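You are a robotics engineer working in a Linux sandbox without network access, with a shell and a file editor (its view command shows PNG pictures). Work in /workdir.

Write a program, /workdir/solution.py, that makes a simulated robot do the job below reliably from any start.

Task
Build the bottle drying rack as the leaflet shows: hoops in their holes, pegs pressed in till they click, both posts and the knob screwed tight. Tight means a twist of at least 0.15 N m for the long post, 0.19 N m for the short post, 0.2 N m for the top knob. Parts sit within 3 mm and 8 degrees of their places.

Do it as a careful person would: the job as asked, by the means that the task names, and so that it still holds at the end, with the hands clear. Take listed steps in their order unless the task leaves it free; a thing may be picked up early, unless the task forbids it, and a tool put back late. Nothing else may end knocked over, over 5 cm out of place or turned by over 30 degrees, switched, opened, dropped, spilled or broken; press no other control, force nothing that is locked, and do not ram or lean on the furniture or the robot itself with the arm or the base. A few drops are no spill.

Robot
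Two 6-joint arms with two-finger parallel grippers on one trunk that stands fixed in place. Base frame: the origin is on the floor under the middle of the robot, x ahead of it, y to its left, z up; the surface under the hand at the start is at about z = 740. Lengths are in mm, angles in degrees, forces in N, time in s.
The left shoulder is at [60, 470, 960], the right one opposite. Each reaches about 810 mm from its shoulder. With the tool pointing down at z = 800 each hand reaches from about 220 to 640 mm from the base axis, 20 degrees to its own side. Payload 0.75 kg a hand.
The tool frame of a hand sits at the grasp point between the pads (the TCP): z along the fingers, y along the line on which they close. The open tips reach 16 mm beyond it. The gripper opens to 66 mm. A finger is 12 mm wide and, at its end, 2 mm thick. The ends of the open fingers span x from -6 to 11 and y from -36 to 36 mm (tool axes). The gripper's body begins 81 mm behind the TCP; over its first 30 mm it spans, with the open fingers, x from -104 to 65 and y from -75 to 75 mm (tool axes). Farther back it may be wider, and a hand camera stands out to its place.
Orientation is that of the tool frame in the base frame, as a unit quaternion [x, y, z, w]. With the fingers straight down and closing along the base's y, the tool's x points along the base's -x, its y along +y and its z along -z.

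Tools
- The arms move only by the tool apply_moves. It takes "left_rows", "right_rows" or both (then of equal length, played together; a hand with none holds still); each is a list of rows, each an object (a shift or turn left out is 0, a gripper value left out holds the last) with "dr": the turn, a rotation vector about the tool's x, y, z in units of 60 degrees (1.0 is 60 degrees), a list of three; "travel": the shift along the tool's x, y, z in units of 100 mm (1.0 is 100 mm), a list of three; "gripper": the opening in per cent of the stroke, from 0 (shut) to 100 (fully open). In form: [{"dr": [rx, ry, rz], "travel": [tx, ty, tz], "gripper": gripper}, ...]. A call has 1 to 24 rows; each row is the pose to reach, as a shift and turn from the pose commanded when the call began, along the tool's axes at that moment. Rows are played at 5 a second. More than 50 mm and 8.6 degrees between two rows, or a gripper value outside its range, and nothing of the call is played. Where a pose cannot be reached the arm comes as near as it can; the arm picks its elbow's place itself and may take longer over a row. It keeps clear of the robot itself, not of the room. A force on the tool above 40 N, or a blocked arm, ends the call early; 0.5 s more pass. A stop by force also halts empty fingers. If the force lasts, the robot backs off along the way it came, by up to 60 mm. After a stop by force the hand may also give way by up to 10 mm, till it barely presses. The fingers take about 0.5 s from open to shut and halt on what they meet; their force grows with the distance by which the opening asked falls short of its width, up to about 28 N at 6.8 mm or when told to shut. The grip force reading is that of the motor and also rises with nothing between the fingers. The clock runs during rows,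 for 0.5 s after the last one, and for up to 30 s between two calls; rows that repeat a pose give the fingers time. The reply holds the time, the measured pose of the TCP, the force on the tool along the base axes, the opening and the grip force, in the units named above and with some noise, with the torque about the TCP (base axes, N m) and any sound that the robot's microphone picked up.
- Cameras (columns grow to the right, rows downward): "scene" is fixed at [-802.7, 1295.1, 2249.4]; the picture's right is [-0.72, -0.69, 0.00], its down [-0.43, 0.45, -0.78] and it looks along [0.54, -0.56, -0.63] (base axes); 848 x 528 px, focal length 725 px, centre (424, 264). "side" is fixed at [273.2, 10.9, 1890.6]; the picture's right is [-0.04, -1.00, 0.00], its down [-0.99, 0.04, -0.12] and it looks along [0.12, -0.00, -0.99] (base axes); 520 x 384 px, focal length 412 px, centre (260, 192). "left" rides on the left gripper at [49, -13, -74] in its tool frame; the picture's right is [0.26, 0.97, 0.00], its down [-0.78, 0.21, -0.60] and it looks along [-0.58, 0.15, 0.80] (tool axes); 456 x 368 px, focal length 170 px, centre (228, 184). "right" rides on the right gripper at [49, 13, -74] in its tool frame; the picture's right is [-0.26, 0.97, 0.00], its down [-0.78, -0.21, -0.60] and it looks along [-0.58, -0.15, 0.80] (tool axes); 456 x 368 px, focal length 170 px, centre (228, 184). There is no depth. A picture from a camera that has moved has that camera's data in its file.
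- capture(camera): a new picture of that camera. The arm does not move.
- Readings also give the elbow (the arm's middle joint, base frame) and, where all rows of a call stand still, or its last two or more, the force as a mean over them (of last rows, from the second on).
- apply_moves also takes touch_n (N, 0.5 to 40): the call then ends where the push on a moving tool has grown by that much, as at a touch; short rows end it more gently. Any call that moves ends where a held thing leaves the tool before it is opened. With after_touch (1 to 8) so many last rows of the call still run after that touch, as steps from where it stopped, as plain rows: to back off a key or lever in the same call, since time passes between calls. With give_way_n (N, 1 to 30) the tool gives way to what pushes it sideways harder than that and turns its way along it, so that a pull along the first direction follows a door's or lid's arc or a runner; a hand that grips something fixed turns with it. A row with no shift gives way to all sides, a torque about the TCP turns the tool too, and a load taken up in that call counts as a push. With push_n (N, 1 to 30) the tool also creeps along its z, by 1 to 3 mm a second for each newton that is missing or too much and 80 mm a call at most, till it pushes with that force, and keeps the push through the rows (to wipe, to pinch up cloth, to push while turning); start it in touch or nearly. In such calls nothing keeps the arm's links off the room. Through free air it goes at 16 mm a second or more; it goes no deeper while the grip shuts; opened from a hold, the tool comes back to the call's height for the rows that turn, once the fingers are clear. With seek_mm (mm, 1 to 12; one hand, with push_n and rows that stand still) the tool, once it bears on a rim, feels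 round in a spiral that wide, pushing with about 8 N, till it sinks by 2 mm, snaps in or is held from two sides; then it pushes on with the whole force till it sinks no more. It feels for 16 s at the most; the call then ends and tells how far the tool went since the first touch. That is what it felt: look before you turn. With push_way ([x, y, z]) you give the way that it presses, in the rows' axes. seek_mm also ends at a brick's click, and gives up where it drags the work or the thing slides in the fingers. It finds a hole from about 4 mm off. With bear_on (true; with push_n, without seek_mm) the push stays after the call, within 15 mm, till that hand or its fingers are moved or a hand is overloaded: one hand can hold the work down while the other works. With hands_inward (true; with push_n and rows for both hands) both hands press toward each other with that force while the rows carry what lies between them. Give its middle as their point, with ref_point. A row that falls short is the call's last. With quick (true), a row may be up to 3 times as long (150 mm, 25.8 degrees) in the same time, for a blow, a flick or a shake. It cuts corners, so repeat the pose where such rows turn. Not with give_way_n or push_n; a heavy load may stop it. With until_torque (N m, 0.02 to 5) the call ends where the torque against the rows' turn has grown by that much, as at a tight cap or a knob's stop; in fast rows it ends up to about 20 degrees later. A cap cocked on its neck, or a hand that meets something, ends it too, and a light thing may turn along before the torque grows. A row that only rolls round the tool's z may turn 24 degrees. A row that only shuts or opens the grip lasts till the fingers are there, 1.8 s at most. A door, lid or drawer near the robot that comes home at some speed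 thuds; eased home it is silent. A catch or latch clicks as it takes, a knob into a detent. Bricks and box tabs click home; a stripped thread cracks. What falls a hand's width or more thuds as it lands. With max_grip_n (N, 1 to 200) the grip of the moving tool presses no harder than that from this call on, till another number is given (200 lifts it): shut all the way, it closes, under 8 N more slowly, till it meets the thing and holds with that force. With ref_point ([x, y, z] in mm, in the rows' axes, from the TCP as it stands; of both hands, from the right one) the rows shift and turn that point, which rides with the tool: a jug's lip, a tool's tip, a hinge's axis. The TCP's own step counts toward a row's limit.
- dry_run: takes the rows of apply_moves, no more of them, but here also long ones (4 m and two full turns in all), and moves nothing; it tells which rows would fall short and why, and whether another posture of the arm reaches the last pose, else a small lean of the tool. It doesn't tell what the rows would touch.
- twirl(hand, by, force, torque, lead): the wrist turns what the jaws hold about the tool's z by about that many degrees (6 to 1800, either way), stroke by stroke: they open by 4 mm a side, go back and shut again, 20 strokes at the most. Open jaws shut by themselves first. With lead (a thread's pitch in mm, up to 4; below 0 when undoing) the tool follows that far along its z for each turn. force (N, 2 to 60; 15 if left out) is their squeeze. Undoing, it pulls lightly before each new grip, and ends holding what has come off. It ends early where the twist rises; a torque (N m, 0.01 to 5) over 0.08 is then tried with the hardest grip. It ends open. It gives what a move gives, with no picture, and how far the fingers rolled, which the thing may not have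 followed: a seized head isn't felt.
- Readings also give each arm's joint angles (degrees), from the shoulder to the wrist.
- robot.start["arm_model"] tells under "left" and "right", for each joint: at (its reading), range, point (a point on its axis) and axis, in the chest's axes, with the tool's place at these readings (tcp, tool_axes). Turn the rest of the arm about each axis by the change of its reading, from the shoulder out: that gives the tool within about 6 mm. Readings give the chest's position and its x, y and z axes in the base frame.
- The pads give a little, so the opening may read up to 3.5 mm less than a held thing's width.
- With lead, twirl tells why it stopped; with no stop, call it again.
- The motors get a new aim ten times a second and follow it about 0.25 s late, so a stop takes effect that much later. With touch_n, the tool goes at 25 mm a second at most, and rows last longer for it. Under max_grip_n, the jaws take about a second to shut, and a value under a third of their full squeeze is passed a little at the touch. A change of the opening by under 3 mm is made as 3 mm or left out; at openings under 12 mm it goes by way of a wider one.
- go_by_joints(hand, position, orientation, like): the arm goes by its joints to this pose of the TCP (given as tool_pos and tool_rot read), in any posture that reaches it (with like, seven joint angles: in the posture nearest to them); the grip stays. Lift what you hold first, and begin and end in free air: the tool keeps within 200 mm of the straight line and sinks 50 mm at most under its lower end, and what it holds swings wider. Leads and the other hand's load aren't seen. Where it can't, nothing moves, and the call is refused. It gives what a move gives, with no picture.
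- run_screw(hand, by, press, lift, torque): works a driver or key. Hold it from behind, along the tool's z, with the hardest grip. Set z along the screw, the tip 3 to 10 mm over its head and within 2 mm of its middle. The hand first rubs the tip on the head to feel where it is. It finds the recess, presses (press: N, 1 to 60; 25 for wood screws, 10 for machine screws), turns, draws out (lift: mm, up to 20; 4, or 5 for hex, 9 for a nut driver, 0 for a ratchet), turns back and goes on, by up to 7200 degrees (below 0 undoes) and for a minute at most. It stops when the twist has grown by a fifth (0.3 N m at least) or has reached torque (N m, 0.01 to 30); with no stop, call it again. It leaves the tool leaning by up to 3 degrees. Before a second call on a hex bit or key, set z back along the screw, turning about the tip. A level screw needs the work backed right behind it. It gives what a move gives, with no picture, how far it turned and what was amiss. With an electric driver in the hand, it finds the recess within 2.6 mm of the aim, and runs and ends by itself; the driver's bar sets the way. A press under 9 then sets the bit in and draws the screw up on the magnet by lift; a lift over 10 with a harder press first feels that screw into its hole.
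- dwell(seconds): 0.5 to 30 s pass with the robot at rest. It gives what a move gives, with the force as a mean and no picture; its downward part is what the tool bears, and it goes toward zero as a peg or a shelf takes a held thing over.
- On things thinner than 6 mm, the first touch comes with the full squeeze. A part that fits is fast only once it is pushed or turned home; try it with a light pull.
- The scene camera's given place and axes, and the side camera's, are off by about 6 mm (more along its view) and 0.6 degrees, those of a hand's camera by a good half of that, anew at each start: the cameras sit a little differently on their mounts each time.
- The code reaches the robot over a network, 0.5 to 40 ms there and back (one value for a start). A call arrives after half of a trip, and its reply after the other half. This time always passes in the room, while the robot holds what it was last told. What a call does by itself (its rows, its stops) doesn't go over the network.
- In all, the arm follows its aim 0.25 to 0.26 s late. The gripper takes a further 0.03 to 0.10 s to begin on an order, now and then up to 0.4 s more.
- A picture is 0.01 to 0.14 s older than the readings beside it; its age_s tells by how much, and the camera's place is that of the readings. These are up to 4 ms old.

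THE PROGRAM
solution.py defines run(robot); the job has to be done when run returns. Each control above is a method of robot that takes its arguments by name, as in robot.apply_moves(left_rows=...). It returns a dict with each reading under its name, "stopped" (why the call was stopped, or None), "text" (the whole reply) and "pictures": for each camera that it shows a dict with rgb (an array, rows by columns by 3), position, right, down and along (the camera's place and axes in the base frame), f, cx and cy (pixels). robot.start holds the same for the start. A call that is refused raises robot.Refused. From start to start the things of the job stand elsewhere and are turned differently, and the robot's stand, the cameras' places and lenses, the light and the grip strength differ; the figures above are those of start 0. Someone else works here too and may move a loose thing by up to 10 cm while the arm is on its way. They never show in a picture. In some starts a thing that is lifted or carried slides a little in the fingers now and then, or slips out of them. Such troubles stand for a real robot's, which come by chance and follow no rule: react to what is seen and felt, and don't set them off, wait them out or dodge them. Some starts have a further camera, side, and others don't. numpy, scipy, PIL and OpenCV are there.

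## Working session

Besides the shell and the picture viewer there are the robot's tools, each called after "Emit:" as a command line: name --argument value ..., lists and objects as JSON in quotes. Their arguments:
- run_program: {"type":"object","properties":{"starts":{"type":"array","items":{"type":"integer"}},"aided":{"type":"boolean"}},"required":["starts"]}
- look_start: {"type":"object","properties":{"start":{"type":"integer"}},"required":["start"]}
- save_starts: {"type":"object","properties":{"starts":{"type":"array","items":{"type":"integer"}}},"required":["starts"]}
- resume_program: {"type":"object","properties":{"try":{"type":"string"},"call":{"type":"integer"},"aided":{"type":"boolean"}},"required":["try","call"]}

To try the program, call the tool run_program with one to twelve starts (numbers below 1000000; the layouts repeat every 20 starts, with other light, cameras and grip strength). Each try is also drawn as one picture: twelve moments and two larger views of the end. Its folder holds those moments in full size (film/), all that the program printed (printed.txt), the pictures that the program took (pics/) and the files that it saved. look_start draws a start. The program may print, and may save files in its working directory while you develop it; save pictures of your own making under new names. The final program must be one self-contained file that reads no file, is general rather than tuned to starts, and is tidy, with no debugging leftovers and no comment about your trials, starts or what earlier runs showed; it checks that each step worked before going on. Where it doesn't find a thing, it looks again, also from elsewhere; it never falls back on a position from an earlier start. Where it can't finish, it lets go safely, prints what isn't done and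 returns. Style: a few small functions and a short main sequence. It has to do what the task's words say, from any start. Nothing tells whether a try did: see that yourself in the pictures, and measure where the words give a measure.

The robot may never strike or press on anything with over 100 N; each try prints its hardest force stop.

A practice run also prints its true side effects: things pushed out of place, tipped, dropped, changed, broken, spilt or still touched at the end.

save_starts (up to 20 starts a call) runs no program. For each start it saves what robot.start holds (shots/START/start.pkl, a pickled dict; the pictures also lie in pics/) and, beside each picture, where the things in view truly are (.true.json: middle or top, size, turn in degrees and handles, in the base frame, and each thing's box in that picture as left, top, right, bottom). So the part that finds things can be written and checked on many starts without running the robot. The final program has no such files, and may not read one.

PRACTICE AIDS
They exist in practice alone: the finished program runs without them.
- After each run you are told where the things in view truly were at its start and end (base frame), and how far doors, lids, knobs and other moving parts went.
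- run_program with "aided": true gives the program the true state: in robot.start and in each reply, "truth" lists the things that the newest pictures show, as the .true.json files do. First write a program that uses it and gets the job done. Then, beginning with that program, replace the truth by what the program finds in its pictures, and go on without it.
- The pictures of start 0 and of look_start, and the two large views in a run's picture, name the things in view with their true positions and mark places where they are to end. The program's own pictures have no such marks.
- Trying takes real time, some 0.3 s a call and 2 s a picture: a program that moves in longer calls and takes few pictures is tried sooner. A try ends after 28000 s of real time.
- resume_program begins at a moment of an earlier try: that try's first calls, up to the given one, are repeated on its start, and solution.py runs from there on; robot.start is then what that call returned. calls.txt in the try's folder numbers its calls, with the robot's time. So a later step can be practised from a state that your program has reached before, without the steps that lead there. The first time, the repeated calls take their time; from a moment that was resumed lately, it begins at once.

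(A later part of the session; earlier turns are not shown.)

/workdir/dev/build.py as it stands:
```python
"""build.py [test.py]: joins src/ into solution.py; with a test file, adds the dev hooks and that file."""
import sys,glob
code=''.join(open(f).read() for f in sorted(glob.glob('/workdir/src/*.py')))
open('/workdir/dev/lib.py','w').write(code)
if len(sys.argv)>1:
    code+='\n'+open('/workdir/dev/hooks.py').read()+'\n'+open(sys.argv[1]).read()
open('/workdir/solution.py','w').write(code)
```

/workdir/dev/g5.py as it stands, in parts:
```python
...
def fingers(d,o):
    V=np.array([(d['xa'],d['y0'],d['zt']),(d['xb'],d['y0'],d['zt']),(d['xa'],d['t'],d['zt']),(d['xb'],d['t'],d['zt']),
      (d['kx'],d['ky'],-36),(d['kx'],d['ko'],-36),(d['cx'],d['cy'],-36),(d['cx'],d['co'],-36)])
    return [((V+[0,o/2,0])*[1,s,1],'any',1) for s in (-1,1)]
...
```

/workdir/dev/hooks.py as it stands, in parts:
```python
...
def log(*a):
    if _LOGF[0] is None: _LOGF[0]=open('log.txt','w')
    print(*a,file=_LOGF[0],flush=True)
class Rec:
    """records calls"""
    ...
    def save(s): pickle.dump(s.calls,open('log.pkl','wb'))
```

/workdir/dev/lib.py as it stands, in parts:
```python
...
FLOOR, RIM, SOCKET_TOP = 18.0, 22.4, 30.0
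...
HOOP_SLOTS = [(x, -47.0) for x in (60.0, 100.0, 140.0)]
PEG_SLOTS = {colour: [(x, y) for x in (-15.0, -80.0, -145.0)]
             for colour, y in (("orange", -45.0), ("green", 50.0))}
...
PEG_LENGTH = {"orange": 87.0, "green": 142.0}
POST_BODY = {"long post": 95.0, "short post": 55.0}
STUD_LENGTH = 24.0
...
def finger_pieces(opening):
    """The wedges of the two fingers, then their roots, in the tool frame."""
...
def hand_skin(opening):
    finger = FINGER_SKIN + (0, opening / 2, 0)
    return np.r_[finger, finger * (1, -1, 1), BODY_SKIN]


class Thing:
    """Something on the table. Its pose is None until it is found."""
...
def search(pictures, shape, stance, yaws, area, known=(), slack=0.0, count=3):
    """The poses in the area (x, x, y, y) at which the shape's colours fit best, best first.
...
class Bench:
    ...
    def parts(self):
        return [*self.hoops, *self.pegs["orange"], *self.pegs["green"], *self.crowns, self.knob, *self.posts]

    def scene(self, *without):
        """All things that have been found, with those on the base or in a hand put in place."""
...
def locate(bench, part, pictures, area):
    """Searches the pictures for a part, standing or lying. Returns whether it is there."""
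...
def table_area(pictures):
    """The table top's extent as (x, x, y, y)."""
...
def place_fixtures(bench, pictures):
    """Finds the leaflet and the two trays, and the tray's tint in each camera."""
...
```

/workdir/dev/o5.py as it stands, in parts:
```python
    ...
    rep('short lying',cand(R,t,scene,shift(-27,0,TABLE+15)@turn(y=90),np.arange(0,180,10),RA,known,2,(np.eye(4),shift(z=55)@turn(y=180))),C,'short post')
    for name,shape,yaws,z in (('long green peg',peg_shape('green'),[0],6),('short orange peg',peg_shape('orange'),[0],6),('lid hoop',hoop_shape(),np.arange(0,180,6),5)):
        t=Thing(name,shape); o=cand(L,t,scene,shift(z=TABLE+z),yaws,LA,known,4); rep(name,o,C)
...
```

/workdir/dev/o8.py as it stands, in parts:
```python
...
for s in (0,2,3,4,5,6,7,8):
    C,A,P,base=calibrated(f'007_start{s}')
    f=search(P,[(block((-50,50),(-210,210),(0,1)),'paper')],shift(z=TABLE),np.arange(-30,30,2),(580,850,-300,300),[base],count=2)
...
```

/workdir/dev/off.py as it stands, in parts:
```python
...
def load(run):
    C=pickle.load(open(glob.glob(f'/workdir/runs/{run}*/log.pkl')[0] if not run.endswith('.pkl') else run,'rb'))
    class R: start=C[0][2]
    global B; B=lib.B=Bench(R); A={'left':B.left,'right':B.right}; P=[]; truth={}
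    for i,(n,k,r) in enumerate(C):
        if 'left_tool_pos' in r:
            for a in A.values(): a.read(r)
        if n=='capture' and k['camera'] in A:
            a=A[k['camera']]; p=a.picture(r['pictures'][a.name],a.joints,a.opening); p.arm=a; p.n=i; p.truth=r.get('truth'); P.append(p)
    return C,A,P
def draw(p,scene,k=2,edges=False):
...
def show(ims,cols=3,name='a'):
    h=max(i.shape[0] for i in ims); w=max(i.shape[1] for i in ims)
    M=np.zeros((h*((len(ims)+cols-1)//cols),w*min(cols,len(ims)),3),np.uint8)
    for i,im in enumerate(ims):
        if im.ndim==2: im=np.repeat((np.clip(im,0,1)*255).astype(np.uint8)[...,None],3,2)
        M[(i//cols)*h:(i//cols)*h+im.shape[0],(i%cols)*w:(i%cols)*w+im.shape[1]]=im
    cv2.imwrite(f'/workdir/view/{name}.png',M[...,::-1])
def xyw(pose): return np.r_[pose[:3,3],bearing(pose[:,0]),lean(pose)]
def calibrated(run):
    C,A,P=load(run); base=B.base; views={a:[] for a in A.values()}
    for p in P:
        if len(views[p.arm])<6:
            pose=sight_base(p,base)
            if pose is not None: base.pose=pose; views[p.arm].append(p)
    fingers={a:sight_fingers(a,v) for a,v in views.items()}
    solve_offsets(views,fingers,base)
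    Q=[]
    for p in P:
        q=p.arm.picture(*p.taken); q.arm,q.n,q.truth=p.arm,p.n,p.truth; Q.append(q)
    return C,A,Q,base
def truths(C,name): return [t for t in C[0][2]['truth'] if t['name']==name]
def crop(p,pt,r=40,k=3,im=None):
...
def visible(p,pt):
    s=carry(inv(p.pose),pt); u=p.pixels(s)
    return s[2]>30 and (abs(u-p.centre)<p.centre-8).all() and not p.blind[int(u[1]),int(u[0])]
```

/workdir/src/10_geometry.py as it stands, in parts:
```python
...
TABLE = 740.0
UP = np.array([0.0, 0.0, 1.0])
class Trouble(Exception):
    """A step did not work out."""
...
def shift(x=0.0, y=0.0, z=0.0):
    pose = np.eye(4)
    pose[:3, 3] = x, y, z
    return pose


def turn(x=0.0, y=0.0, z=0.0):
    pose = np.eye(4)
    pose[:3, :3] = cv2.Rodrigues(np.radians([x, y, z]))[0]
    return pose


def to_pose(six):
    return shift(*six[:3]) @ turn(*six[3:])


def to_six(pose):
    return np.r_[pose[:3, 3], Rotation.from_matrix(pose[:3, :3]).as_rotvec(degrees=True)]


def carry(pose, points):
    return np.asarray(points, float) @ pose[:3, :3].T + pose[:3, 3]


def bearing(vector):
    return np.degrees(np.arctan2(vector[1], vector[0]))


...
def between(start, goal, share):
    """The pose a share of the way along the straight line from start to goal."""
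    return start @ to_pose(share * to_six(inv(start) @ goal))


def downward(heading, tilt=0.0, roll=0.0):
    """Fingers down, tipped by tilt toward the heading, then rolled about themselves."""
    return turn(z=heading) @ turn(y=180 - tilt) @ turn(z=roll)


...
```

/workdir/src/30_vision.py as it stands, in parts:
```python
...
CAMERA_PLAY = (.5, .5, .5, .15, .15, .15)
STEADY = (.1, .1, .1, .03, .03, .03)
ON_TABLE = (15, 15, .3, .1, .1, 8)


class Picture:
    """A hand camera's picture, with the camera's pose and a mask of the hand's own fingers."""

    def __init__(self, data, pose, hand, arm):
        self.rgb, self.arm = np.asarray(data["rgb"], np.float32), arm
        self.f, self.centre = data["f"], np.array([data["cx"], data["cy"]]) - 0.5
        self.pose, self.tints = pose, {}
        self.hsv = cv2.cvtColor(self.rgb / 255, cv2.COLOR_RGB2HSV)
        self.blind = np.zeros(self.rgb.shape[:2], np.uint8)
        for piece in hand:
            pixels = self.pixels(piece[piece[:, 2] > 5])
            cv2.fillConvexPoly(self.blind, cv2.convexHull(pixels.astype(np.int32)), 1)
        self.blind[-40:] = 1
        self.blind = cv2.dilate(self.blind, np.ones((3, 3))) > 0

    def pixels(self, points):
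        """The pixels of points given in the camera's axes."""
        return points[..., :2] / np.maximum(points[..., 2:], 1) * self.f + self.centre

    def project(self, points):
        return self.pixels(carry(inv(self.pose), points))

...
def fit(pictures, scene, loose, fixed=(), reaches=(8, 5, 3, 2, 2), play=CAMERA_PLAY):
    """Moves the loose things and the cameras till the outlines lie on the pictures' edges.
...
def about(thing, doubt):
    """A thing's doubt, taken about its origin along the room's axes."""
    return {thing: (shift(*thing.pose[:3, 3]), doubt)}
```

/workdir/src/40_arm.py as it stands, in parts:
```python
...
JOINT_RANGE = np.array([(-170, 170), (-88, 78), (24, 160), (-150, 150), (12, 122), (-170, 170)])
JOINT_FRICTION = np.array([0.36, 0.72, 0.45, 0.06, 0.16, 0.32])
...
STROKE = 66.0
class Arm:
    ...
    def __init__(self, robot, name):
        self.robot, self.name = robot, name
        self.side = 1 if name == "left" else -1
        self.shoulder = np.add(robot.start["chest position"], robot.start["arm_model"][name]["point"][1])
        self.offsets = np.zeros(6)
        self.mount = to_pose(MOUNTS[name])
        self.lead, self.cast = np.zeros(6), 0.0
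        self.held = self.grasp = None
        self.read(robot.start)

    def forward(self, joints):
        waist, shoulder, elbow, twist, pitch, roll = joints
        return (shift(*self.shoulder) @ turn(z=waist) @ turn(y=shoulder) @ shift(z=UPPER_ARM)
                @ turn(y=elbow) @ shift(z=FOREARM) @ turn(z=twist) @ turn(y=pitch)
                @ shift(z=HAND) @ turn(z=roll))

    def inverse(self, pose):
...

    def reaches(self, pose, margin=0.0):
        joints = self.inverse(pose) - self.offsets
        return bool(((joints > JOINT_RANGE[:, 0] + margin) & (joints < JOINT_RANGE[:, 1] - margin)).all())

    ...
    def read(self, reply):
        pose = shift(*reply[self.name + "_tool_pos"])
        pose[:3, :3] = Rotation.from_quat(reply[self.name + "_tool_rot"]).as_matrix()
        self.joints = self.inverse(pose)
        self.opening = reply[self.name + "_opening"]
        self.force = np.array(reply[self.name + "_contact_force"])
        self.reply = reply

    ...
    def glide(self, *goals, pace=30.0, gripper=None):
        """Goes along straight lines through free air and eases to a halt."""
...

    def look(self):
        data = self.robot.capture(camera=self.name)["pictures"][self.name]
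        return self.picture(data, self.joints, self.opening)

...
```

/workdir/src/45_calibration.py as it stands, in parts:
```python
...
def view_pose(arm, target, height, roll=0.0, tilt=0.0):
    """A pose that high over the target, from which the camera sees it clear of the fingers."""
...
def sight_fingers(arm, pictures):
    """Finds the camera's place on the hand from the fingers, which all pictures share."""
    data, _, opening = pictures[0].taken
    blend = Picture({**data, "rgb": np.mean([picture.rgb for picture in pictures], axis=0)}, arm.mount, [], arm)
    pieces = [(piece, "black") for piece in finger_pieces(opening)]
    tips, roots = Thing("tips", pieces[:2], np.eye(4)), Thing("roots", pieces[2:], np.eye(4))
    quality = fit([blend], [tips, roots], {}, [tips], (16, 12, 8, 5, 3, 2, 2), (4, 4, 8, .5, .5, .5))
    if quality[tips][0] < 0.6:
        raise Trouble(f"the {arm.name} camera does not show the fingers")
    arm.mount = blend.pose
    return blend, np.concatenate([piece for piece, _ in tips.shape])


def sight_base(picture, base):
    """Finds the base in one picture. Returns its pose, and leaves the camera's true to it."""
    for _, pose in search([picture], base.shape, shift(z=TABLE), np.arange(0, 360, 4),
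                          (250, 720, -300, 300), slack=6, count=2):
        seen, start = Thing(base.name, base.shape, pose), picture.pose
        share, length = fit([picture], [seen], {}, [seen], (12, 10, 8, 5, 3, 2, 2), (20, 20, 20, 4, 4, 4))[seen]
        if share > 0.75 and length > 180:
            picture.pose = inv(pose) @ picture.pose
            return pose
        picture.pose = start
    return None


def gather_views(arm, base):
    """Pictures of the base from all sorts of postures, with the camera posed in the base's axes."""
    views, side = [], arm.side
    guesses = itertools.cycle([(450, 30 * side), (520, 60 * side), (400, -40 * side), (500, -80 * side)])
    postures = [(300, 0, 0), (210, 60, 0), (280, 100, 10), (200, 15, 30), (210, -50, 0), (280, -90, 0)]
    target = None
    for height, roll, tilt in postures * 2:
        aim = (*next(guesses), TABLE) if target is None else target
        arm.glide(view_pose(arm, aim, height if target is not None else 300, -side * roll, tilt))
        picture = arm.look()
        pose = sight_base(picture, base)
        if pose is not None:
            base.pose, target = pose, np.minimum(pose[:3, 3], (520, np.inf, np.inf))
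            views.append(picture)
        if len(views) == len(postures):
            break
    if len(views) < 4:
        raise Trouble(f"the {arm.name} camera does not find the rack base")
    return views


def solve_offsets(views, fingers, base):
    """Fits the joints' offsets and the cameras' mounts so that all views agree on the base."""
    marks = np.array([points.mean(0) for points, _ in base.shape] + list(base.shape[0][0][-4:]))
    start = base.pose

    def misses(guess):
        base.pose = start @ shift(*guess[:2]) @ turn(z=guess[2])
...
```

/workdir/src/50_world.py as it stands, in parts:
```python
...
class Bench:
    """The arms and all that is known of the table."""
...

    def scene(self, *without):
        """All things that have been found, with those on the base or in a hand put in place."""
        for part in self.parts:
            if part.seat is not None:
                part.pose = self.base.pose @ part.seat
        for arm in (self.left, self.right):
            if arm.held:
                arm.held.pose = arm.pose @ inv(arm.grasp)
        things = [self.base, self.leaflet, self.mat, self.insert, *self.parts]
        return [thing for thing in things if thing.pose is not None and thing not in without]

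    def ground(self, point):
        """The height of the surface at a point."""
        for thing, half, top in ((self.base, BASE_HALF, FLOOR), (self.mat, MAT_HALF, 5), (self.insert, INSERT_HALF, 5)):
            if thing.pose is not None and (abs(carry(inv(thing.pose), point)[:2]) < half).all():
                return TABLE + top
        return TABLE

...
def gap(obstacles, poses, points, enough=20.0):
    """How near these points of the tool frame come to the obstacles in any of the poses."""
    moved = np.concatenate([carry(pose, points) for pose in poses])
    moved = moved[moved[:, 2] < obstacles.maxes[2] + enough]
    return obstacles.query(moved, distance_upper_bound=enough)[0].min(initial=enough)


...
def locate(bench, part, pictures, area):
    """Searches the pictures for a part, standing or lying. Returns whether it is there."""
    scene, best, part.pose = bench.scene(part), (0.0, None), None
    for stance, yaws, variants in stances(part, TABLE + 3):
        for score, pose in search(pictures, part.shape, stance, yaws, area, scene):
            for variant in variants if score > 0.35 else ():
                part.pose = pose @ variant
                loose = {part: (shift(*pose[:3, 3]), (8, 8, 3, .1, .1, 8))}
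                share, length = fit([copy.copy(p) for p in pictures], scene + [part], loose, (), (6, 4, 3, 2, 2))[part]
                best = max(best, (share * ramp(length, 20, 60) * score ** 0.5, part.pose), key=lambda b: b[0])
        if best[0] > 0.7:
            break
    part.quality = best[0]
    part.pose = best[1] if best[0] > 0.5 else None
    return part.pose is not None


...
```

View /workdir/view/a.png

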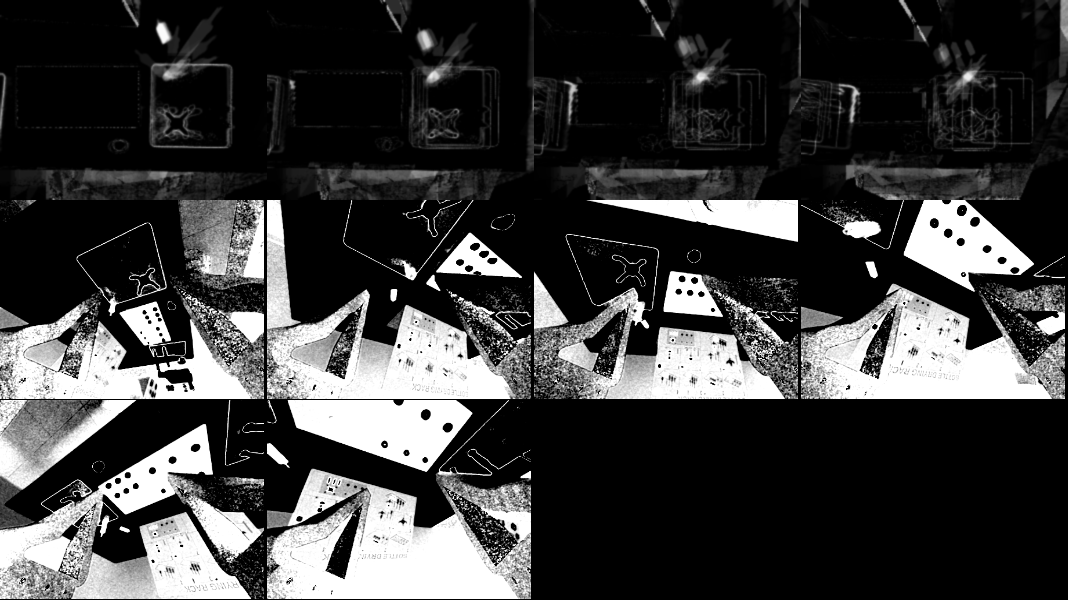

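```bash
cd /workdir && python3 - <<'EOF'
p='src/45_calibration.py'; s=open(p).read()
i=s.index('def sight_base'); 
s=s[:i]+'''def sight_base(picture, base):
    """Finds the base in one picture and poses the camera to agree. Returns where it seems to be."""
    for _, pose in search([picture], base.shape, shift(z=TABLE), np.arange(0, 360, 4),
                          (250, 720, -300, 300), slack=6, count=2):
        seen, trial = Thing(base.name, base.shape, pose), copy.copy(picture)
        share, length = fit([trial], [seen], {}, [seen], (12, 10, 8, 5, 3, 2, 2), (20, 20, 20, 4, 4, 4))[seen]
        if share > 0.7 and length > 180:
            base.pose = pose if base.pose is None else base.pose
            picture.pose = base.pose @ inv(pose) @ trial.pose
            return pose[:3, 3]
    return None


def gather_views(arm, base):
    """Pictures of the base from all sorts of postures."""
    views, target = [], None
    guesses = itertools.cycle([(450, 30), (520, 60), (400, -40), (500, -80)])
    postures = [(300, 0, 0), (210, 60, 0), (280, 100, 10), (200, 15, 30), (210, -50, 0), (280, -90, 0)]
    for height, roll, tilt in postures * 2:
        if target is None:
            height, (x, y) = 300, next(guesses) * np.array([1, arm.side])
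        else:
            x, y = min(target[0], 520), target[1]
        arm.glide(view_pose(arm, (x, y, TABLE), height, -arm.side * roll, tilt))
        picture = arm.look()
        seen = sight_base(picture, base)
        if seen is not None:
            views.append(picture)
            target = seen
        if len(views) == len(postures):
            break
    if len(views) < 4:
        raise Trouble(f"the {arm.name} camera does not find the rack base")
    return views


def solve_offsets(views, fingers, scene):
    """Fits the joints' offsets and the cameras' mounts to views that agree with the scene."""
    marks = np.array([carry(thing.pose, points.mean(0)) for thing in scene for points, _ in thing.shape[:13]])
    sightings = []
    for view in views:
        seen = carry(inv(view.pose), marks)
        near = (abs(view.pixels(seen) - view.centre) < view.centre).all(1) & (norm(seen, axis=1) < 650)
        sightings.append((view, marks[near], view.pixels(seen[near])))

    def misses(guess):
        move = shift(*guess[:2]) @ turn(z=guess[2])
        found = [guess[:3] / 100]
        for (arm, (blend, tips)), own in zip(fingers.items(), guess[3:].reshape(-1, 12)):
            arm.offsets, arm.mount = own[:6], blend.pose @ to_pose(own[6:])
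            found += [own / np.repeat([3, 3, 3, 0.6], 3),
                      blend.pixels(carry(inv(arm.mount), tips)) - blend.project(tips)]
        for view, points, pixels in sightings:
            found.append(view.pixels(carry(inv(view.arm.camera(view.joints)) @ move, points)) - pixels)
        return np.concatenate([part.ravel() for part in found])

    best = least_squares(misses, np.zeros(3 + 12 * len(fingers)), loss="soft_l1", f_scale=0.7).x
    quality = np.median(abs(misses(best)))
    for thing in scene:
        thing.pose = shift(*best[:2]) @ turn(z=best[2]) @ thing.pose
    return quality


'''
s=s.replace('''    data, _, opening = pictures[0].taken
    blend = Picture({**data, "rgb": np.mean([picture.rgb for picture in pictures], axis=0)}, arm.mount, [], arm)
    pieces = [(piece, "black") for piece in finger_pieces(opening)]
''','''    blend = Picture({**pictures[0].data, "rgb": np.mean([picture.rgb for picture in pictures], axis=0)}, arm)
    blend.pose, blend.blind = arm.mount, np.zeros_like(blend.blind)
    pieces = [(piece, "black") for piece in finger_pieces(pictures[0].opening)]
''')
open(p,'w').write(s)
p='src/30_vision.py'; s=open(p).read()
i=s.index('    def __init__(self, data, pose, hand, arm):'); j=s.index('    def pixels(self')
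s=s[:i]+'''    def __init__(self, data, arm):
        self.data, self.arm, self.joints, self.opening = data, arm, arm.joints, arm.opening
        self.rgb = np.asarray(data["rgb"], np.float32)
        self.hsv = cv2.cvtColor(self.rgb / 255, cv2.COLOR_RGB2HSV)
        self.f, self.centre = data["f"], np.array([data["cx"], data["cy"]]) - 0.5
        self.place()

    def place(self):
        """Takes the camera's pose and the fingers' mask from the arm's calibration."""
        self.pose, self.tints = self.arm.camera(self.joints), {}
        blind = np.zeros(self.rgb.shape[:2], np.uint8)
        for piece in finger_pieces(self.opening):
            seen = carry(inv(self.arm.mount), piece)
            cv2.fillConvexPoly(blind, cv2.convexHull(self.pixels(seen[seen[:, 2] > 5]).astype(np.int32)), 1)
        blind[-40:] = 1
        self.blind = cv2.dilate(blind, np.ones((3, 3))) > 0

'''+s[j:]
open(p,'w').write(s)
p='src/40_arm.py'; s=open(p).read()
i=s.index('    def look(self):')
s=s[:i]+'''    def camera(self, joints):
        return self.forward(joints + self.offsets) @ self.mount

    def look(self):
        return Picture(self.robot.capture(camera=self.name)["pictures"][self.name], self)


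'''
open(p,'w').write(s)
p='dev/off.py'; s=open(p).read()
s=s.replace("p=a.picture(r['pictures'][a.name],a.joints,a.opening); p.arm=a;","p=Picture(r['pictures'][a.name],a);")
i=s.index('def calibrated'); j=s.index('def truths')
s=s[:i]+'''def calibrated(run):
    C,A,P=load(run); base=B.base; views=[]
    for p in P:
        if sum(v.arm is p.arm for v in views)<6 and sight_base(p,base) is not None: views.append(p)
    B.fingers={a:sight_fingers(a,[p for p in views if p.arm is a]) for a in A.values()}
    solve_offsets(views,B.fingers,[base])
    for p in P: p.place()
    return C,A,P,base
'''+s[j:]
open(p,'w').write(s)
EOF
python3 dev/build.py
cat > dev/o9.py <<'EOF'
from off import *
def report(B,C,P,parts):
    out=''
    for part in parts:
        left=part.name[-3:] in('oop','peg'); a=B.area
        ok=locate(B,part,[p for p in P if (p.arm is B.left)==left],(a[0],780,*((0,650) if left else (a[2],100))))
def errs(B,C):
    tb=truths(C,'rack base')[0]; G=shift(*tb['centre'][:2],740)@turn(z=tb['yaw'])@inv(B.base.pose); out=''
    for part in B.parts[::3][:3]+B.parts[9:]:
        tn={'hoop':'lid hoop','orange peg':'short orange peg','green peg':'long green peg'}.get(part.name,part.name)
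        if part.pose is not None:
            c=carry(G@part.pose,(0,0,39.5 if part.name=='short post' else 0)); d=min(norm(c[:2]-t['centre'][:2]) for t in truths(C,tn))
            out+=' %s %.2f d%.1f z%.1f;'%(part.name[:4],part.quality,d,part.pose[2,3]-740)
    print(out,xyw(B.base.pose)[[0,1,3]]-[*tb['centre'][:2],tb['yaw']])
for s in sys.argv[1:]:
    C,A,P,base=calibrated(f'007_start{s}'); B=lib.B; t0=time.time()
    B.area=table_area(P); place_fixtures(B,P); report(B,C,P,B.parts[:-2]); errs(B,C); print([a.offsets for a in A.values()])
    sc=B.scene(B.leaflet); loose={}
    for t in sc[1:]: loose.update(about(t,(8,8,2,.1,.1,5) if t in B.parts else (8,8,.3,.1,.1,5)))
    fit(P,sc,loose,[base],(5,4,3,2,2),(3,3,3,1,1,1))
    q=solve_offsets(P,B.fingers,sc); print(q,[a.offsets for a in A.values()])
    for p in P: p.place()
    report(B,C,P,B.parts); errs(B,C); print(round(time.time()-t0))
EOF
cd dev; python3 o9.py 0 6 7 8
```

```text
 hoop 0.81 d1.2 z5.5; oran 0.91 d1.4 z6.0; gree 0.93 d2.0 z7.1; yell 0.80 d1.3 z5.9; blue 0.74 d1.3 z5.4; top  0.92 d1.3 z6.9; [11.7  0.6  0. ]
[array([ 1.5,  0. , -0.3, -3. , -1.9,  0.5]), array([-1.2,  0.1, -0.3,  2.5, -2.2, -0.5])]
0.19119179483209336 [array([ 1.1, -0. , -0.1, -3. , -1.9,  0.3]), array([-0.8, -0. , -0.2,  2.4, -2. ,  0.3])]
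 hoop 0.80 d1.3 z5.3; oran 0.96 d0.8 z6.1; gree 0.97 d1.7 z6.4; yell 0.78 d1.7 z6.0; blue 0.73 d1.7 z6.0; top  0.96 d1.8 z6.6; long 0.74 d1.9 z5.3; shor 0.75 d1.6 z16.1; [ 7.8  0.4 -0.2]
20
 hoop 0.73 d2.7 z4.1; oran 0.96 d1.5 z4.8; gree 0.94 d1.1 z5.1; yell 0.77 d1.3 z5.6; blue 0.70 d1.9 z5.1; top  0.94 d1.5 z4.9; [-0.2 -5.4 -0.5]
[array([ 0.4,  0. , -0.2, -2.4, -0.6, -0.2]), array([ 1. ,  0.1,  0.1, -3.7,  0.1,  4.3])]
0.1427631499426525 [array([ 0.6, -0.2, -0. , -2.4, -0.7, -0.1]), array([ 1. ,  0.3, -0.1, -3.9, -0. ,  4.3])]
 hoop 0.71 d2.9 z2.9; oran 0.95 d1.7 z4.3; gree 0.94 d1.4 z5.2; yell 0.76 d1.3 z5.6; blue 0.69 d1.8 z5.2; top  0.94 d1.4 z5.4; long 0.73 d1.5 z4.8; shor 0.78 d1.5 z4.3; [ 0.9 -4.4 -0.4]
18
 hoop 0.83 d4.4 z4.4; oran 0.92 d4.9 z4.6; gree 0.96 d2.6 z5.0; yell 0.79 d2.2 z4.8; blue 0.79 d3.3 z4.6; top  0.93 d4.4 z1.3; [ 3.7 -3.4 -1. ]
[array([-0.7,  0.2, -0.3,  0.9, -1.6, -2.5]), array([-0.5,  0.1,  0. , -0.3,  0.1,  1.1])]
0.13057726184123908 [array([-0.9,  0.1, -0.2,  0.8, -1.4, -2.7]), array([-0.3,  0. ,  0.1, -0.4,  0.3,  1.4])]
 hoop 0.82 d3.9 z4.7; oran 0.90 d4.3 z5.1; gree 0.96 d2.7 z5.7; yell 0.79 d2.0 z4.9; blue 0.80 d2.9 z5.0; top  0.92 d3.8 z2.0; long 0.79 d2.0 z4.4; shor 0.83 d1.4 z13.3; [ 1.  -3.8 -0.9]
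22
 hoop 0.81 d2.9 z6.2; oran 0.95 d1.7 z6.3; gree 0.97 d2.0 z7.2; yell 0.84 d0.8 z5.8; blue 0.77 d1.3 z5.6; top  0.74 d0.6 z1.1; [-1.9 -6.2 -1.1]
[array([-1.3,  1. , -1.9,  1.6,  0.5,  4.1]), array([-1. ,  0.2, -0.3,  0.2,  2.8,  1.8])]
0.11084227489533305 [array([-1.4,  0.4, -0.9,  2. , -0.1,  3.9]), array([-0.9,  0.1, -0.2,  0.3,  2.7,  1.8])]
 hoop 0.80 d2.3 z5.2; oran 0.97 d1.7 z7.1; gree 0.97 d1.6 z7.3; yell 0.84 d0.6 z6.0; blue 0.77 d1.1 z5.8; top  0.74 d0.6 z1.3; long 0.57 d64.9 z13.7; shor 0.52 d136.3 z6.2; [-2.3 -5.5 -1. ]
24
```

```bash
cd /workdir && cat > dev/o10.py <<'EOF'
from off import *
C,A,P,base=calibrated(f'007_start{sys.argv[1]}'); B=lib.B
B.area=table_area(P); place_fixtures(B,P); R=[p for p in P if p.arm is B.right]; a=B.area; area=(a[0],780,a[2],100)
part=B.posts[0]; scene=B.scene(part); part.pose=shift(570,-401,745)
print(fit(R,scene+[part],about(part,(8,8,3,.1,.1,8)),(),(6,4,3,2,2)),xyw(part.pose))
ims=[]
for p in R:
    c=carry(part.pose,(0,0,60))
    if visible(p,c):
        u=(p.project(c)+.5)*4; im=draw(p,scene+[part],4); ims.append(cv2.getRectSubPix(im,(300,300),(float(u[0]),float(u[1]))))
show(ims,4)
EOF
cd dev; python3 o10.py 8
```

```text
{long post: (0.7999677651710512, 389)} [ 568.8 -402.5  745.2    2.7    0. ]
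```

View /workdir/view/a.png

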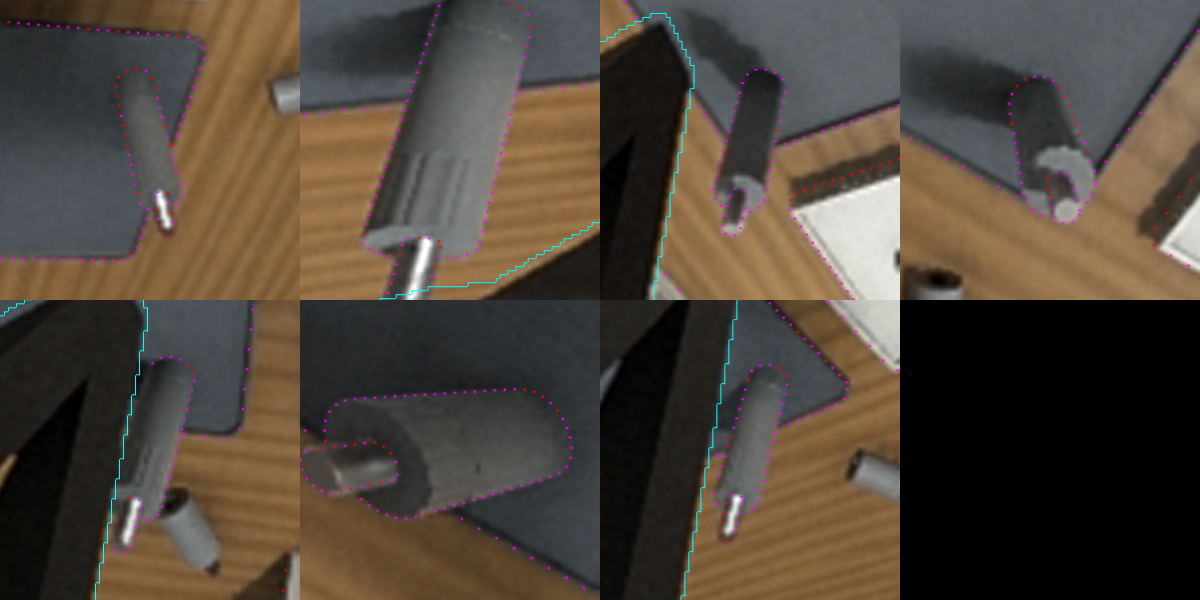

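```bash
cd /workdir && python3 - <<'EOF'
p='src/50_world.py'; s=open(p).read()
s=s.replace('''                part.pose = pose @ variant
                loose = {part: (shift(*pose[:3, 3]), (8, 8, 3, .1, .1, 8))}
                share, length = fit([copy.copy(p) for p in pictures], scene + [part], loose, (), (6, 4, 3, 2, 2))[part]
''','''                part.pose = shift(z=bench.ground(carry(pose, part.middle)) - TABLE - 3) @ pose @ variant
                trials = [copy.copy(picture) for picture in pictures]
                share, length = fit(trials, scene + [part], about(part, RESTING), (), (6, 5, 4, 3, 2, 2))[part]
''')
s+='''def survey(bench):
    """Calibrates both arms on the base and finds everything on the table."""
    sweeps = {bench.right: [(430, -520, 280, -90), (560, -430, 260, -40), (380, -330, 240, 0),
                            (560, -230, 260, -20), (400, -150, 260, 60), (580, -60, 260, 0)],
              bench.left: [(420, 400, 290, 60), (450, 280, 290, 0), (430, 200, 290, -50)]}
    views, pictures, fingers = [], [], {}
    for arm in sweeps:
        arm.glide(arm.home, gripper=STROKE)
    for arm, sweep in sweeps.items():
        own = gather_views(arm, bench.base)
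        views += own
        for x, y, height, roll in sweep[::-1]:
            arm.glide(view_pose(arm, (x, y, TABLE), height, roll))
            own.append(arm.look())
        arm.glide(arm.home)
        fingers[arm] = sight_fingers(arm, own)
        pictures += own
    if solve_offsets(views, fingers, [bench.base]) > 0.5:
        raise Trouble("the views of the base do not agree")
    for picture in pictures:
        picture.place()
    bench.area = table_area(pictures)
    place_fixtures(bench, pictures)
    for part in bench.parts:
        arm = bench.arm_for(part)
        locate(bench, part, [picture for picture in pictures if picture.arm is arm], bench.half(arm))


'''
s=s.replace('''    def scene(self, *without):''','''    def arm_for(self, part):
        return self.right if part in (*self.posts, *self.crowns, self.knob) else self.left

    def half(self, arm):
        """The part of the table that an arm searches, as (x, x, y, y)."""
        near, _, right, left = self.area
        return (near, 780, -100, left) if arm is self.left else (near, 780, right, 100)

    def scene(self, *without):''')
open(p,'w').write(s)
p='src/30_vision.py'; s=open(p).read()
s=s.replace("STEADY = (.1, .1, .1, .03, .03, .03)\n","").replace("ON_TABLE = (15, 15, .3, .1, .1, 8)\n","ON_TABLE = (15, 15, .3, .1, .1, 8)\nRESTING = (8, 8, 1.5, .3, .3, 8)\n")
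open(p,'w').write(s)
p='src/40_arm.py'; s=open(p).read()
i=s.index('    def reaches(self'); 
s=s[:i]+'''    def posture(self, pose):
        """The joint readings at which the hand is truly in a pose."""
        return self.inverse(inv(self.drift) @ pose) - self.offsets

    def true_pose(self, joints):
        return self.drift @ self.forward(joints + self.offsets)

    @property
    def pose(self):
        return self.true_pose(self.joints)

    def camera(self, joints):
        return self.forward(joints + self.offsets) @ self.mount

    def reaches(self, pose, margin=0.0):
        joints = self.posture(pose)
        return bool(((joints > JOINT_RANGE[:, 0] + margin) & (joints < JOINT_RANGE[:, 1] - margin)).all())

    def heading(self, point):
        return bearing(np.subtract(point[:2], self.shoulder[:2]))

    def read(self, reply):
        pose = shift(*reply[self.name + "_tool_pos"])
        pose[:3, :3] = Rotation.from_quat(reply[self.name + "_tool_rot"]).as_matrix()
        self.joints = self.inverse(pose)
        self.opening = reply[self.name + "_opening"]
        self.force = np.array(reply[self.name + "_contact_force"])
        self.reply = reply

    def call(self, control, **arguments):
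        try:
            self.read(getattr(self.robot, control)(**arguments))
        except self.robot.Refused as reason:
            raise Trouble(f"the {self.name} arm refused {control}: {reason}")
        return self.reply

    def move(self, rows, **options):
        return self.call("apply_moves", **{self.name + "_rows": rows}, **options)

    @staticmethod
    def sag(joints):
        """How far the command has to lead each joint to bear the arm's weight."""
        upper, fore = np.sin(np.radians([joints[1], joints[1] + joints[2]]))
        return np.array([0, -0.85 * upper - 0.58 * fore, -0.65 * fore, 0, 0, 0])

    def play(self, poses, gripper=None, **options):
        """Goes through the poses in one call, leading each joint by its sag and friction."""
        joints, lead = self.joints, self.lead
        origin, rows = inv(self.forward(joints + self.sag(joints) + lead)), []
        for pose in poses:
            target = self.posture(pose)
            moving = abs(target - joints) > 0.06
            lead = np.where(moving, np.sign(target - joints) * JOINT_FRICTION, lead)
            joints = np.where(moving, target, joints)
            step = to_six(origin @ self.forward(joints + self.sag(joints) + lead))
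            rows.append({"travel": (step[:3] / 100).tolist(), "dr": (step[3:] / 60).tolist()})
        if gripper is not None:
            rows[0]["gripper"] = 100 * gripper / STROKE
        reply = self.move(rows, **options)
        self.lead = np.clip(lead + joints - self.joints, -JOINT_FRICTION, JOINT_FRICTION)
        return reply["stopped"]

    def follow(self, poses, gripper=None, **options):
        """Goes through any number of poses; returns why it was stopped, if it was."""
        for first in range(0, len(poses), 24):
            stopped = self.play(poses[first:first + 24], gripper, **options)
            if stopped:
                return stopped
        return None

    def run(self, poses, gripper=None):
        """Goes through poses in free air and eases to a halt."""
        poses = [self.pose, *poses]
        poses[-1:] = [between(poses[-2], poses[-1], share) for share in (.65, .93, 1)]
        stopped = self.follow(poses[1:], gripper)
        if stopped:
            raise Trouble(f"the {self.name} arm was stopped on its way: {stopped}")

    def glide(self, goal, pace=30.0, gripper=None):
        self.run(line(self.pose, goal, pace), gripper)

    def grip(self, opening, **options):
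        return self.move([{"gripper": 100 * opening / STROKE}] * 2, **options)

    def look(self):
        return Picture(self.robot.capture(camera=self.name)["pictures"][self.name], self)


'''
s=s.replace('''        self.held = self.grasp = None
''','''        self.drift = np.eye(4)  # what the last picture added to the calibration
        self.held = self.grasp = None
        self.home = shift(300, 440 * self.side, 1030) @ downward(0)
''')
open(p,'w').write(s)
p='src/10_geometry.py'; s=open(p).read()
s=s.replace('''def downward(''','''def line(start, goal, pace):
    """Poses along the straight line to the goal, at most pace and 6.5 degrees apart."""
    change = to_six(inv(start) @ goal)
    count = int(max(norm(change[:3]) / pace, norm(change[3:]) / 6.5)) + 1
    return [between(start, goal, (i + 1) / count) for i in range(count)]


def downward(''')
open(p,'w').write(s)
EOF
cat > src/60_handling.py <<'EOF'
# ------------------------------------------------------------------ moving among things

IN_HAND = (3, .5, 3, 1, 4, 1)


def load_skin(arm, opening):
    """The surface of the hand and of what it holds, in the tool frame."""
    held = [carry(inv(arm.grasp), arm.held.skin)] if arm.held else []
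    return np.concatenate([hand_skin(opening), *held])


def swing(arm, start, goal):
    """Poses on the way from start to goal by the joints."""
    first, last = arm.posture(start), arm.posture(goal)
    for count in itertools.count(1):
        poses = [arm.true_pose(joints) for joints in np.linspace(first, last, count + 1)]
        steps = np.array([to_six(inv(a) @ b) for a, b in zip(poses, poses[1:])])
        if norm(steps[:, :3], axis=1).max() < 32 and norm(steps[:, 3:], axis=1).max() < 6.8:
            return poses[1:]


def raised(arm, pose, height):
    """The pose lifted to a height, and drawn in as far as the arm needs."""
    for pull in range(0, 200, 10):
        inward = carry(turn(z=arm.heading(pose[:3, 3])), (-pull, 0, max(height - pose[2, 3], 0)))
        if arm.reaches(shift(*inward) @ pose, margin=2):
            return shift(*inward) @ pose
    return pose


def travel(bench, arm, goal, gripper=None):
    """Goes to a pose over the lowest way that keeps clear of everything."""
    obstacles, points = bench.obstacles(arm.held), load_skin(arm, max(arm.opening, gripper or 0))[::2]
    start, ways = arm.pose, []
    wanted = min(14, 0.8 * gap(obstacles, [start, goal], points))
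    for height in range(int(min(start[2, 3], goal[2, 3])), 1160, 25):
        first, last = raised(arm, start, height), raised(arm, goal, height)
        poses = line(start, first, 25)[:-1] + [first] + swing(arm, first, last) + line(last, goal, 25)
        lowest = min(carry(pose, points)[:, 2].min() for pose in poses[1:-1])
        ways.append((min(gap(obstacles, poses, points), lowest - TABLE), poses))
        if ways[-1][0] >= wanted:
            break
    room, poses = max(ways, key=lambda way: way[0])
    if room < min(4, wanted):
        raise Trouble(f"the {arm.name} arm finds no clear way")
    arm.run(poses, gripper)


def park(bench, arm):
    if norm(arm.pose[:3, 3] - arm.home[:3, 3]) > 30:
        travel(bench, arm, arm.home)


def glance(bench, arm, thing=None, reaches=(6, 4, 3, 2, 2), earlier=()):
    """Measures a thing, and what the hand holds, in a new picture. Returns it and the matches."""
    arm.drift = np.eye(4)
    picture, scene = arm.look(), bench.scene()
    loose = about(thing, ON_TABLE if thing is bench.base else RESTING) if thing else {}
    if arm.held:
        loose[arm.held] = (arm.pose, IN_HAND)
    matches = fit([*earlier, picture], scene, loose, (), reaches)
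    arm.drift = picture.pose @ inv(arm.camera(arm.joints))
    if arm.held:
        arm.grasp = inv(arm.held.pose) @ arm.pose
    return picture, matches


def upright_grasp(part, tilt):
    """The hand's pose in the axes of an upright part."""
    offset = 2.5 if part.period == 90 else 0.0
    return shift(z=part.hold) @ downward(90 if part.period == 180 else 0, tilt) @ shift(x=-offset)


def turned(part, pose):
    """All the poses in which the part looks as it does in this one."""
    return [pose @ turn(z=angle) for angle in range(0, 360, max(part.period, 15))]


EOF
cat > dev/t_m1.py <<'EOF'
np.set_printoptions(precision=1)
def st(a,tag,extra=''):
    r=a.reply; n=a.name; txt=[l for l in r['text'].split('\n') if not l.startswith(('left','right','chest','t:'))]
    log(tag,'t',r['t'],'p',a.pose[:3,3],'F',a.force,'T',r[n+'_torque'],'open',a.opening,r[n+'_gripper_force'],r['stopped'] or '',txt or '',extra)
def best_pose(B,arm,part,pose,grasp,*without):
    obs=B.obstacles(part,*without,over=B.ground(pose[:3,3])); c=[]
    for p in turned(part,pose):
        h=p@grasp
        if arm.reaches(h,5) and arm.reaches(h@shift(z=-40),3): c.append((gap(obs,[h],hand_skin(part.width+14),12)-abs(arm.posture(h)[5])/40-abs(arm.posture(h)[3])/20,p))
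    return max(c,key=lambda c:c[0])[1] if c else None
def pick(B,arm,part,grasp):
    part.pose=best_pose(B,arm,part,part.pose,grasp)
    travel(B,arm,part.pose@grasp@shift(z=-70),gripper=min(66,part.width+24))
    p0=part.place.copy(); pic,m=glance(B,arm,part); log(' g1',m,part.place-p0)
    arm.glide(part.pose@grasp@shift(z=-32),pace=10)
    p0=part.place.copy(); pic,m=glance(B,arm,part,earlier=[pic]); log(' g2',m,part.place-p0,part.place)
    arm.glide(part.pose@grasp,pace=6); st(arm,' at',to_six(inv(part.pose@grasp)@arm.pose))
    arm.look(); g=inv(part.pose)@arm.pose
    arm.grip(0); st(arm,' shut',to_six(inv(part.pose@grasp)@arm.pose))
    arm.held,arm.grasp=part,inv(part.pose)@arm.pose
    arm.glide(shift(z=30)@arm.pose,pace=6); st(arm,' lift'); g=arm.grasp
    pic,m=glance(B,arm); log(' inhand',m,to_six(inv(g)@arm.grasp),to_six(inv(grasp)@arm.grasp))
def over(B,arm,part,seat,depth):
    seat=inv(B.base.pose)@best_pose(B,arm,part,B.base.pose@seat,arm.grasp)
    hand=lambda h:B.base.pose@shift(z=h)@seat@arm.grasp
    travel(B,arm,hand(depth+25))
    for h in (depth+25,depth+6):
        if h<depth+25: arm.glide(hand(h),pace=4)
        b=B.base.place.copy(); g=arm.grasp; pic,m=glance(B,arm,B.base); log(' over',m,B.base.place-b,to_six(inv(g)@arm.grasp),'err',to_six(inv(B.base.pose@seat)@part.pose))
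    return seat,hand
def err(B,arm,seat): return to_six(inv(B.base.pose@seat)@arm.pose@inv(arm.grasp))
def release(B,arm,part,seat):
    arm.grip(part.width+14); arm.held=None; part.seat=seat
    arm.glide(arm.pose@shift(z=-45),pace=10); arm.look()
def tr(robot,name):
    return [(t['centre'],t['yaw'],t['tilt']) for t in robot.truth if t['name']==name]
EOF
cat > dev/t_e1.py <<'EOF'
def run(robot):
    robot=Rec(robot); B=Bench(robot); a=B.left
    try:
        survey(B); log([(p.name,round(p.quality,2)) for p in B.parts])
        for part,slot,force in ((B.pegs['orange'][0],PEG_SLOTS['orange'][1],25),(B.pegs['green'][0],PEG_SLOTS['green'][2],15),(B.hoops[0],HOOP_SLOTS[0],8)):
            log(part)
            pick(B,a,part,upright_grasp(part,10))
            seat,hand=over(B,a,part,shift(*slot,FLOOR),12)
            for h in (9,6,3,0,-3,-6,-10):
                s=a.follow(line(a.pose,hand(h),2)+[hand(h)]); st(a,' down %d'%h,err(B,a,seat))
                if s or (part.period==180 and h==0): break
            way=(a.pose[:3,:3].T@-UP).tolist()
            a.move([{}]*10,push_n=force,push_way=way); st(a,' push',err(B,a,seat)); a.look()
            release(B,a,part,seat); log(tr(robot,'rack base'),[t for t in robot.truth if 'peg' in t['name'] or 'hoop' in t['name'] if t['centre'][1]<200])
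    finally: robot.save()
EOF
cat dev/t_m1.py dev/t_e1.py > dev/t.py; python3 dev/build.py dev/t.py
```

```text
(no output)
```

Emit:
run_program --starts '[4]' --aided true

```text
start 4: the program ran to its end; ended at 183 s after 119 calls; force stops 0; side effects: none; picture: runs/008_start4/film.png
truly, at the start (base frame, mm): rack base middle [382.0, 36.0, 755.0], turned -93.0 degrees; lid hoop middle [293.0, 451.0, 783.0], turned -88.0 degrees; lid hoop middle [295.0, 381.0, 783.0], turned -88.0 degrees; lid hoop middle [297.0, 311.0, 783.0], turned -88.0 degrees; yellow crown middle [335.0, -275.0, 761.0], turned -90.0 degrees; blue crown middle [355.0, -385.0, 761.0], turned -90.0 degrees; long green peg middle [458.0, 455.0, 817.0], turned -88.0 degrees; long green peg middle [460.0, 385.0, 817.0], turned -88.0 degrees; long green peg middle [461.0, 315.0, 817.0], turned -88.0 degrees; short orange peg middle [388.0, 453.0, 789.0], turned -88.0 degrees; short orange peg middle [390.0, 383.0, 789.0], turned -88.0 degrees; short orange peg middle [391.0, 313.0, 789.0], turned -88.0 degrees; long post middle [475.0, -245.0, 804.0], turned -90.0 degrees; short post middle [595.0, -287.0, 753.0], turned 132.0 degrees; top knob middle [361.0, -499.0, 756.0], turned 97.0 degrees; peg insert middle [365.0, 383.0, 749.0], turned -88.0 degrees
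truly, at the end (base frame, mm): rack base middle [382.0, 36.0, 755.0], turned -93.0 degrees; lid hoop middle [292.0, 451.0, 783.0], turned -89.0 degrees; lid hoop middle [332.0, -24.0, 795.0], turned -92.0 degrees; lid hoop middle [296.0, 311.0, 783.0], turned -89.0 degrees; yellow crown middle [335.0, -275.0, 761.0], turned -90.0 degrees; blue crown middle [355.0, -385.0, 761.0], turned -90.0 degrees; long green peg middle [457.0, 455.0, 817.0], turned -89.0 degrees; long green peg middle [459.0, 385.0, 817.0], turned -89.0 degrees; long green peg middle [439.0, 178.0, 829.0], turned -107.0 degrees; short orange peg middle [387.0, 453.0, 789.0], turned -89.0 degrees; short orange peg middle [389.0, 383.0, 789.0], turned -89.0 degrees; short orange peg middle [341.0, 118.0, 802.0], turned -116.0 degrees; long post middle [475.0, -245.0, 804.0], turned -90.0 degrees; short post middle [595.0, -287.0, 753.0], turned 132.0 degrees; top knob middle [361.0, -499.0, 756.0], turned 97.0 degrees; tree insert middle [390.0, -320.0, 744.0], turned -90.0 degrees
```

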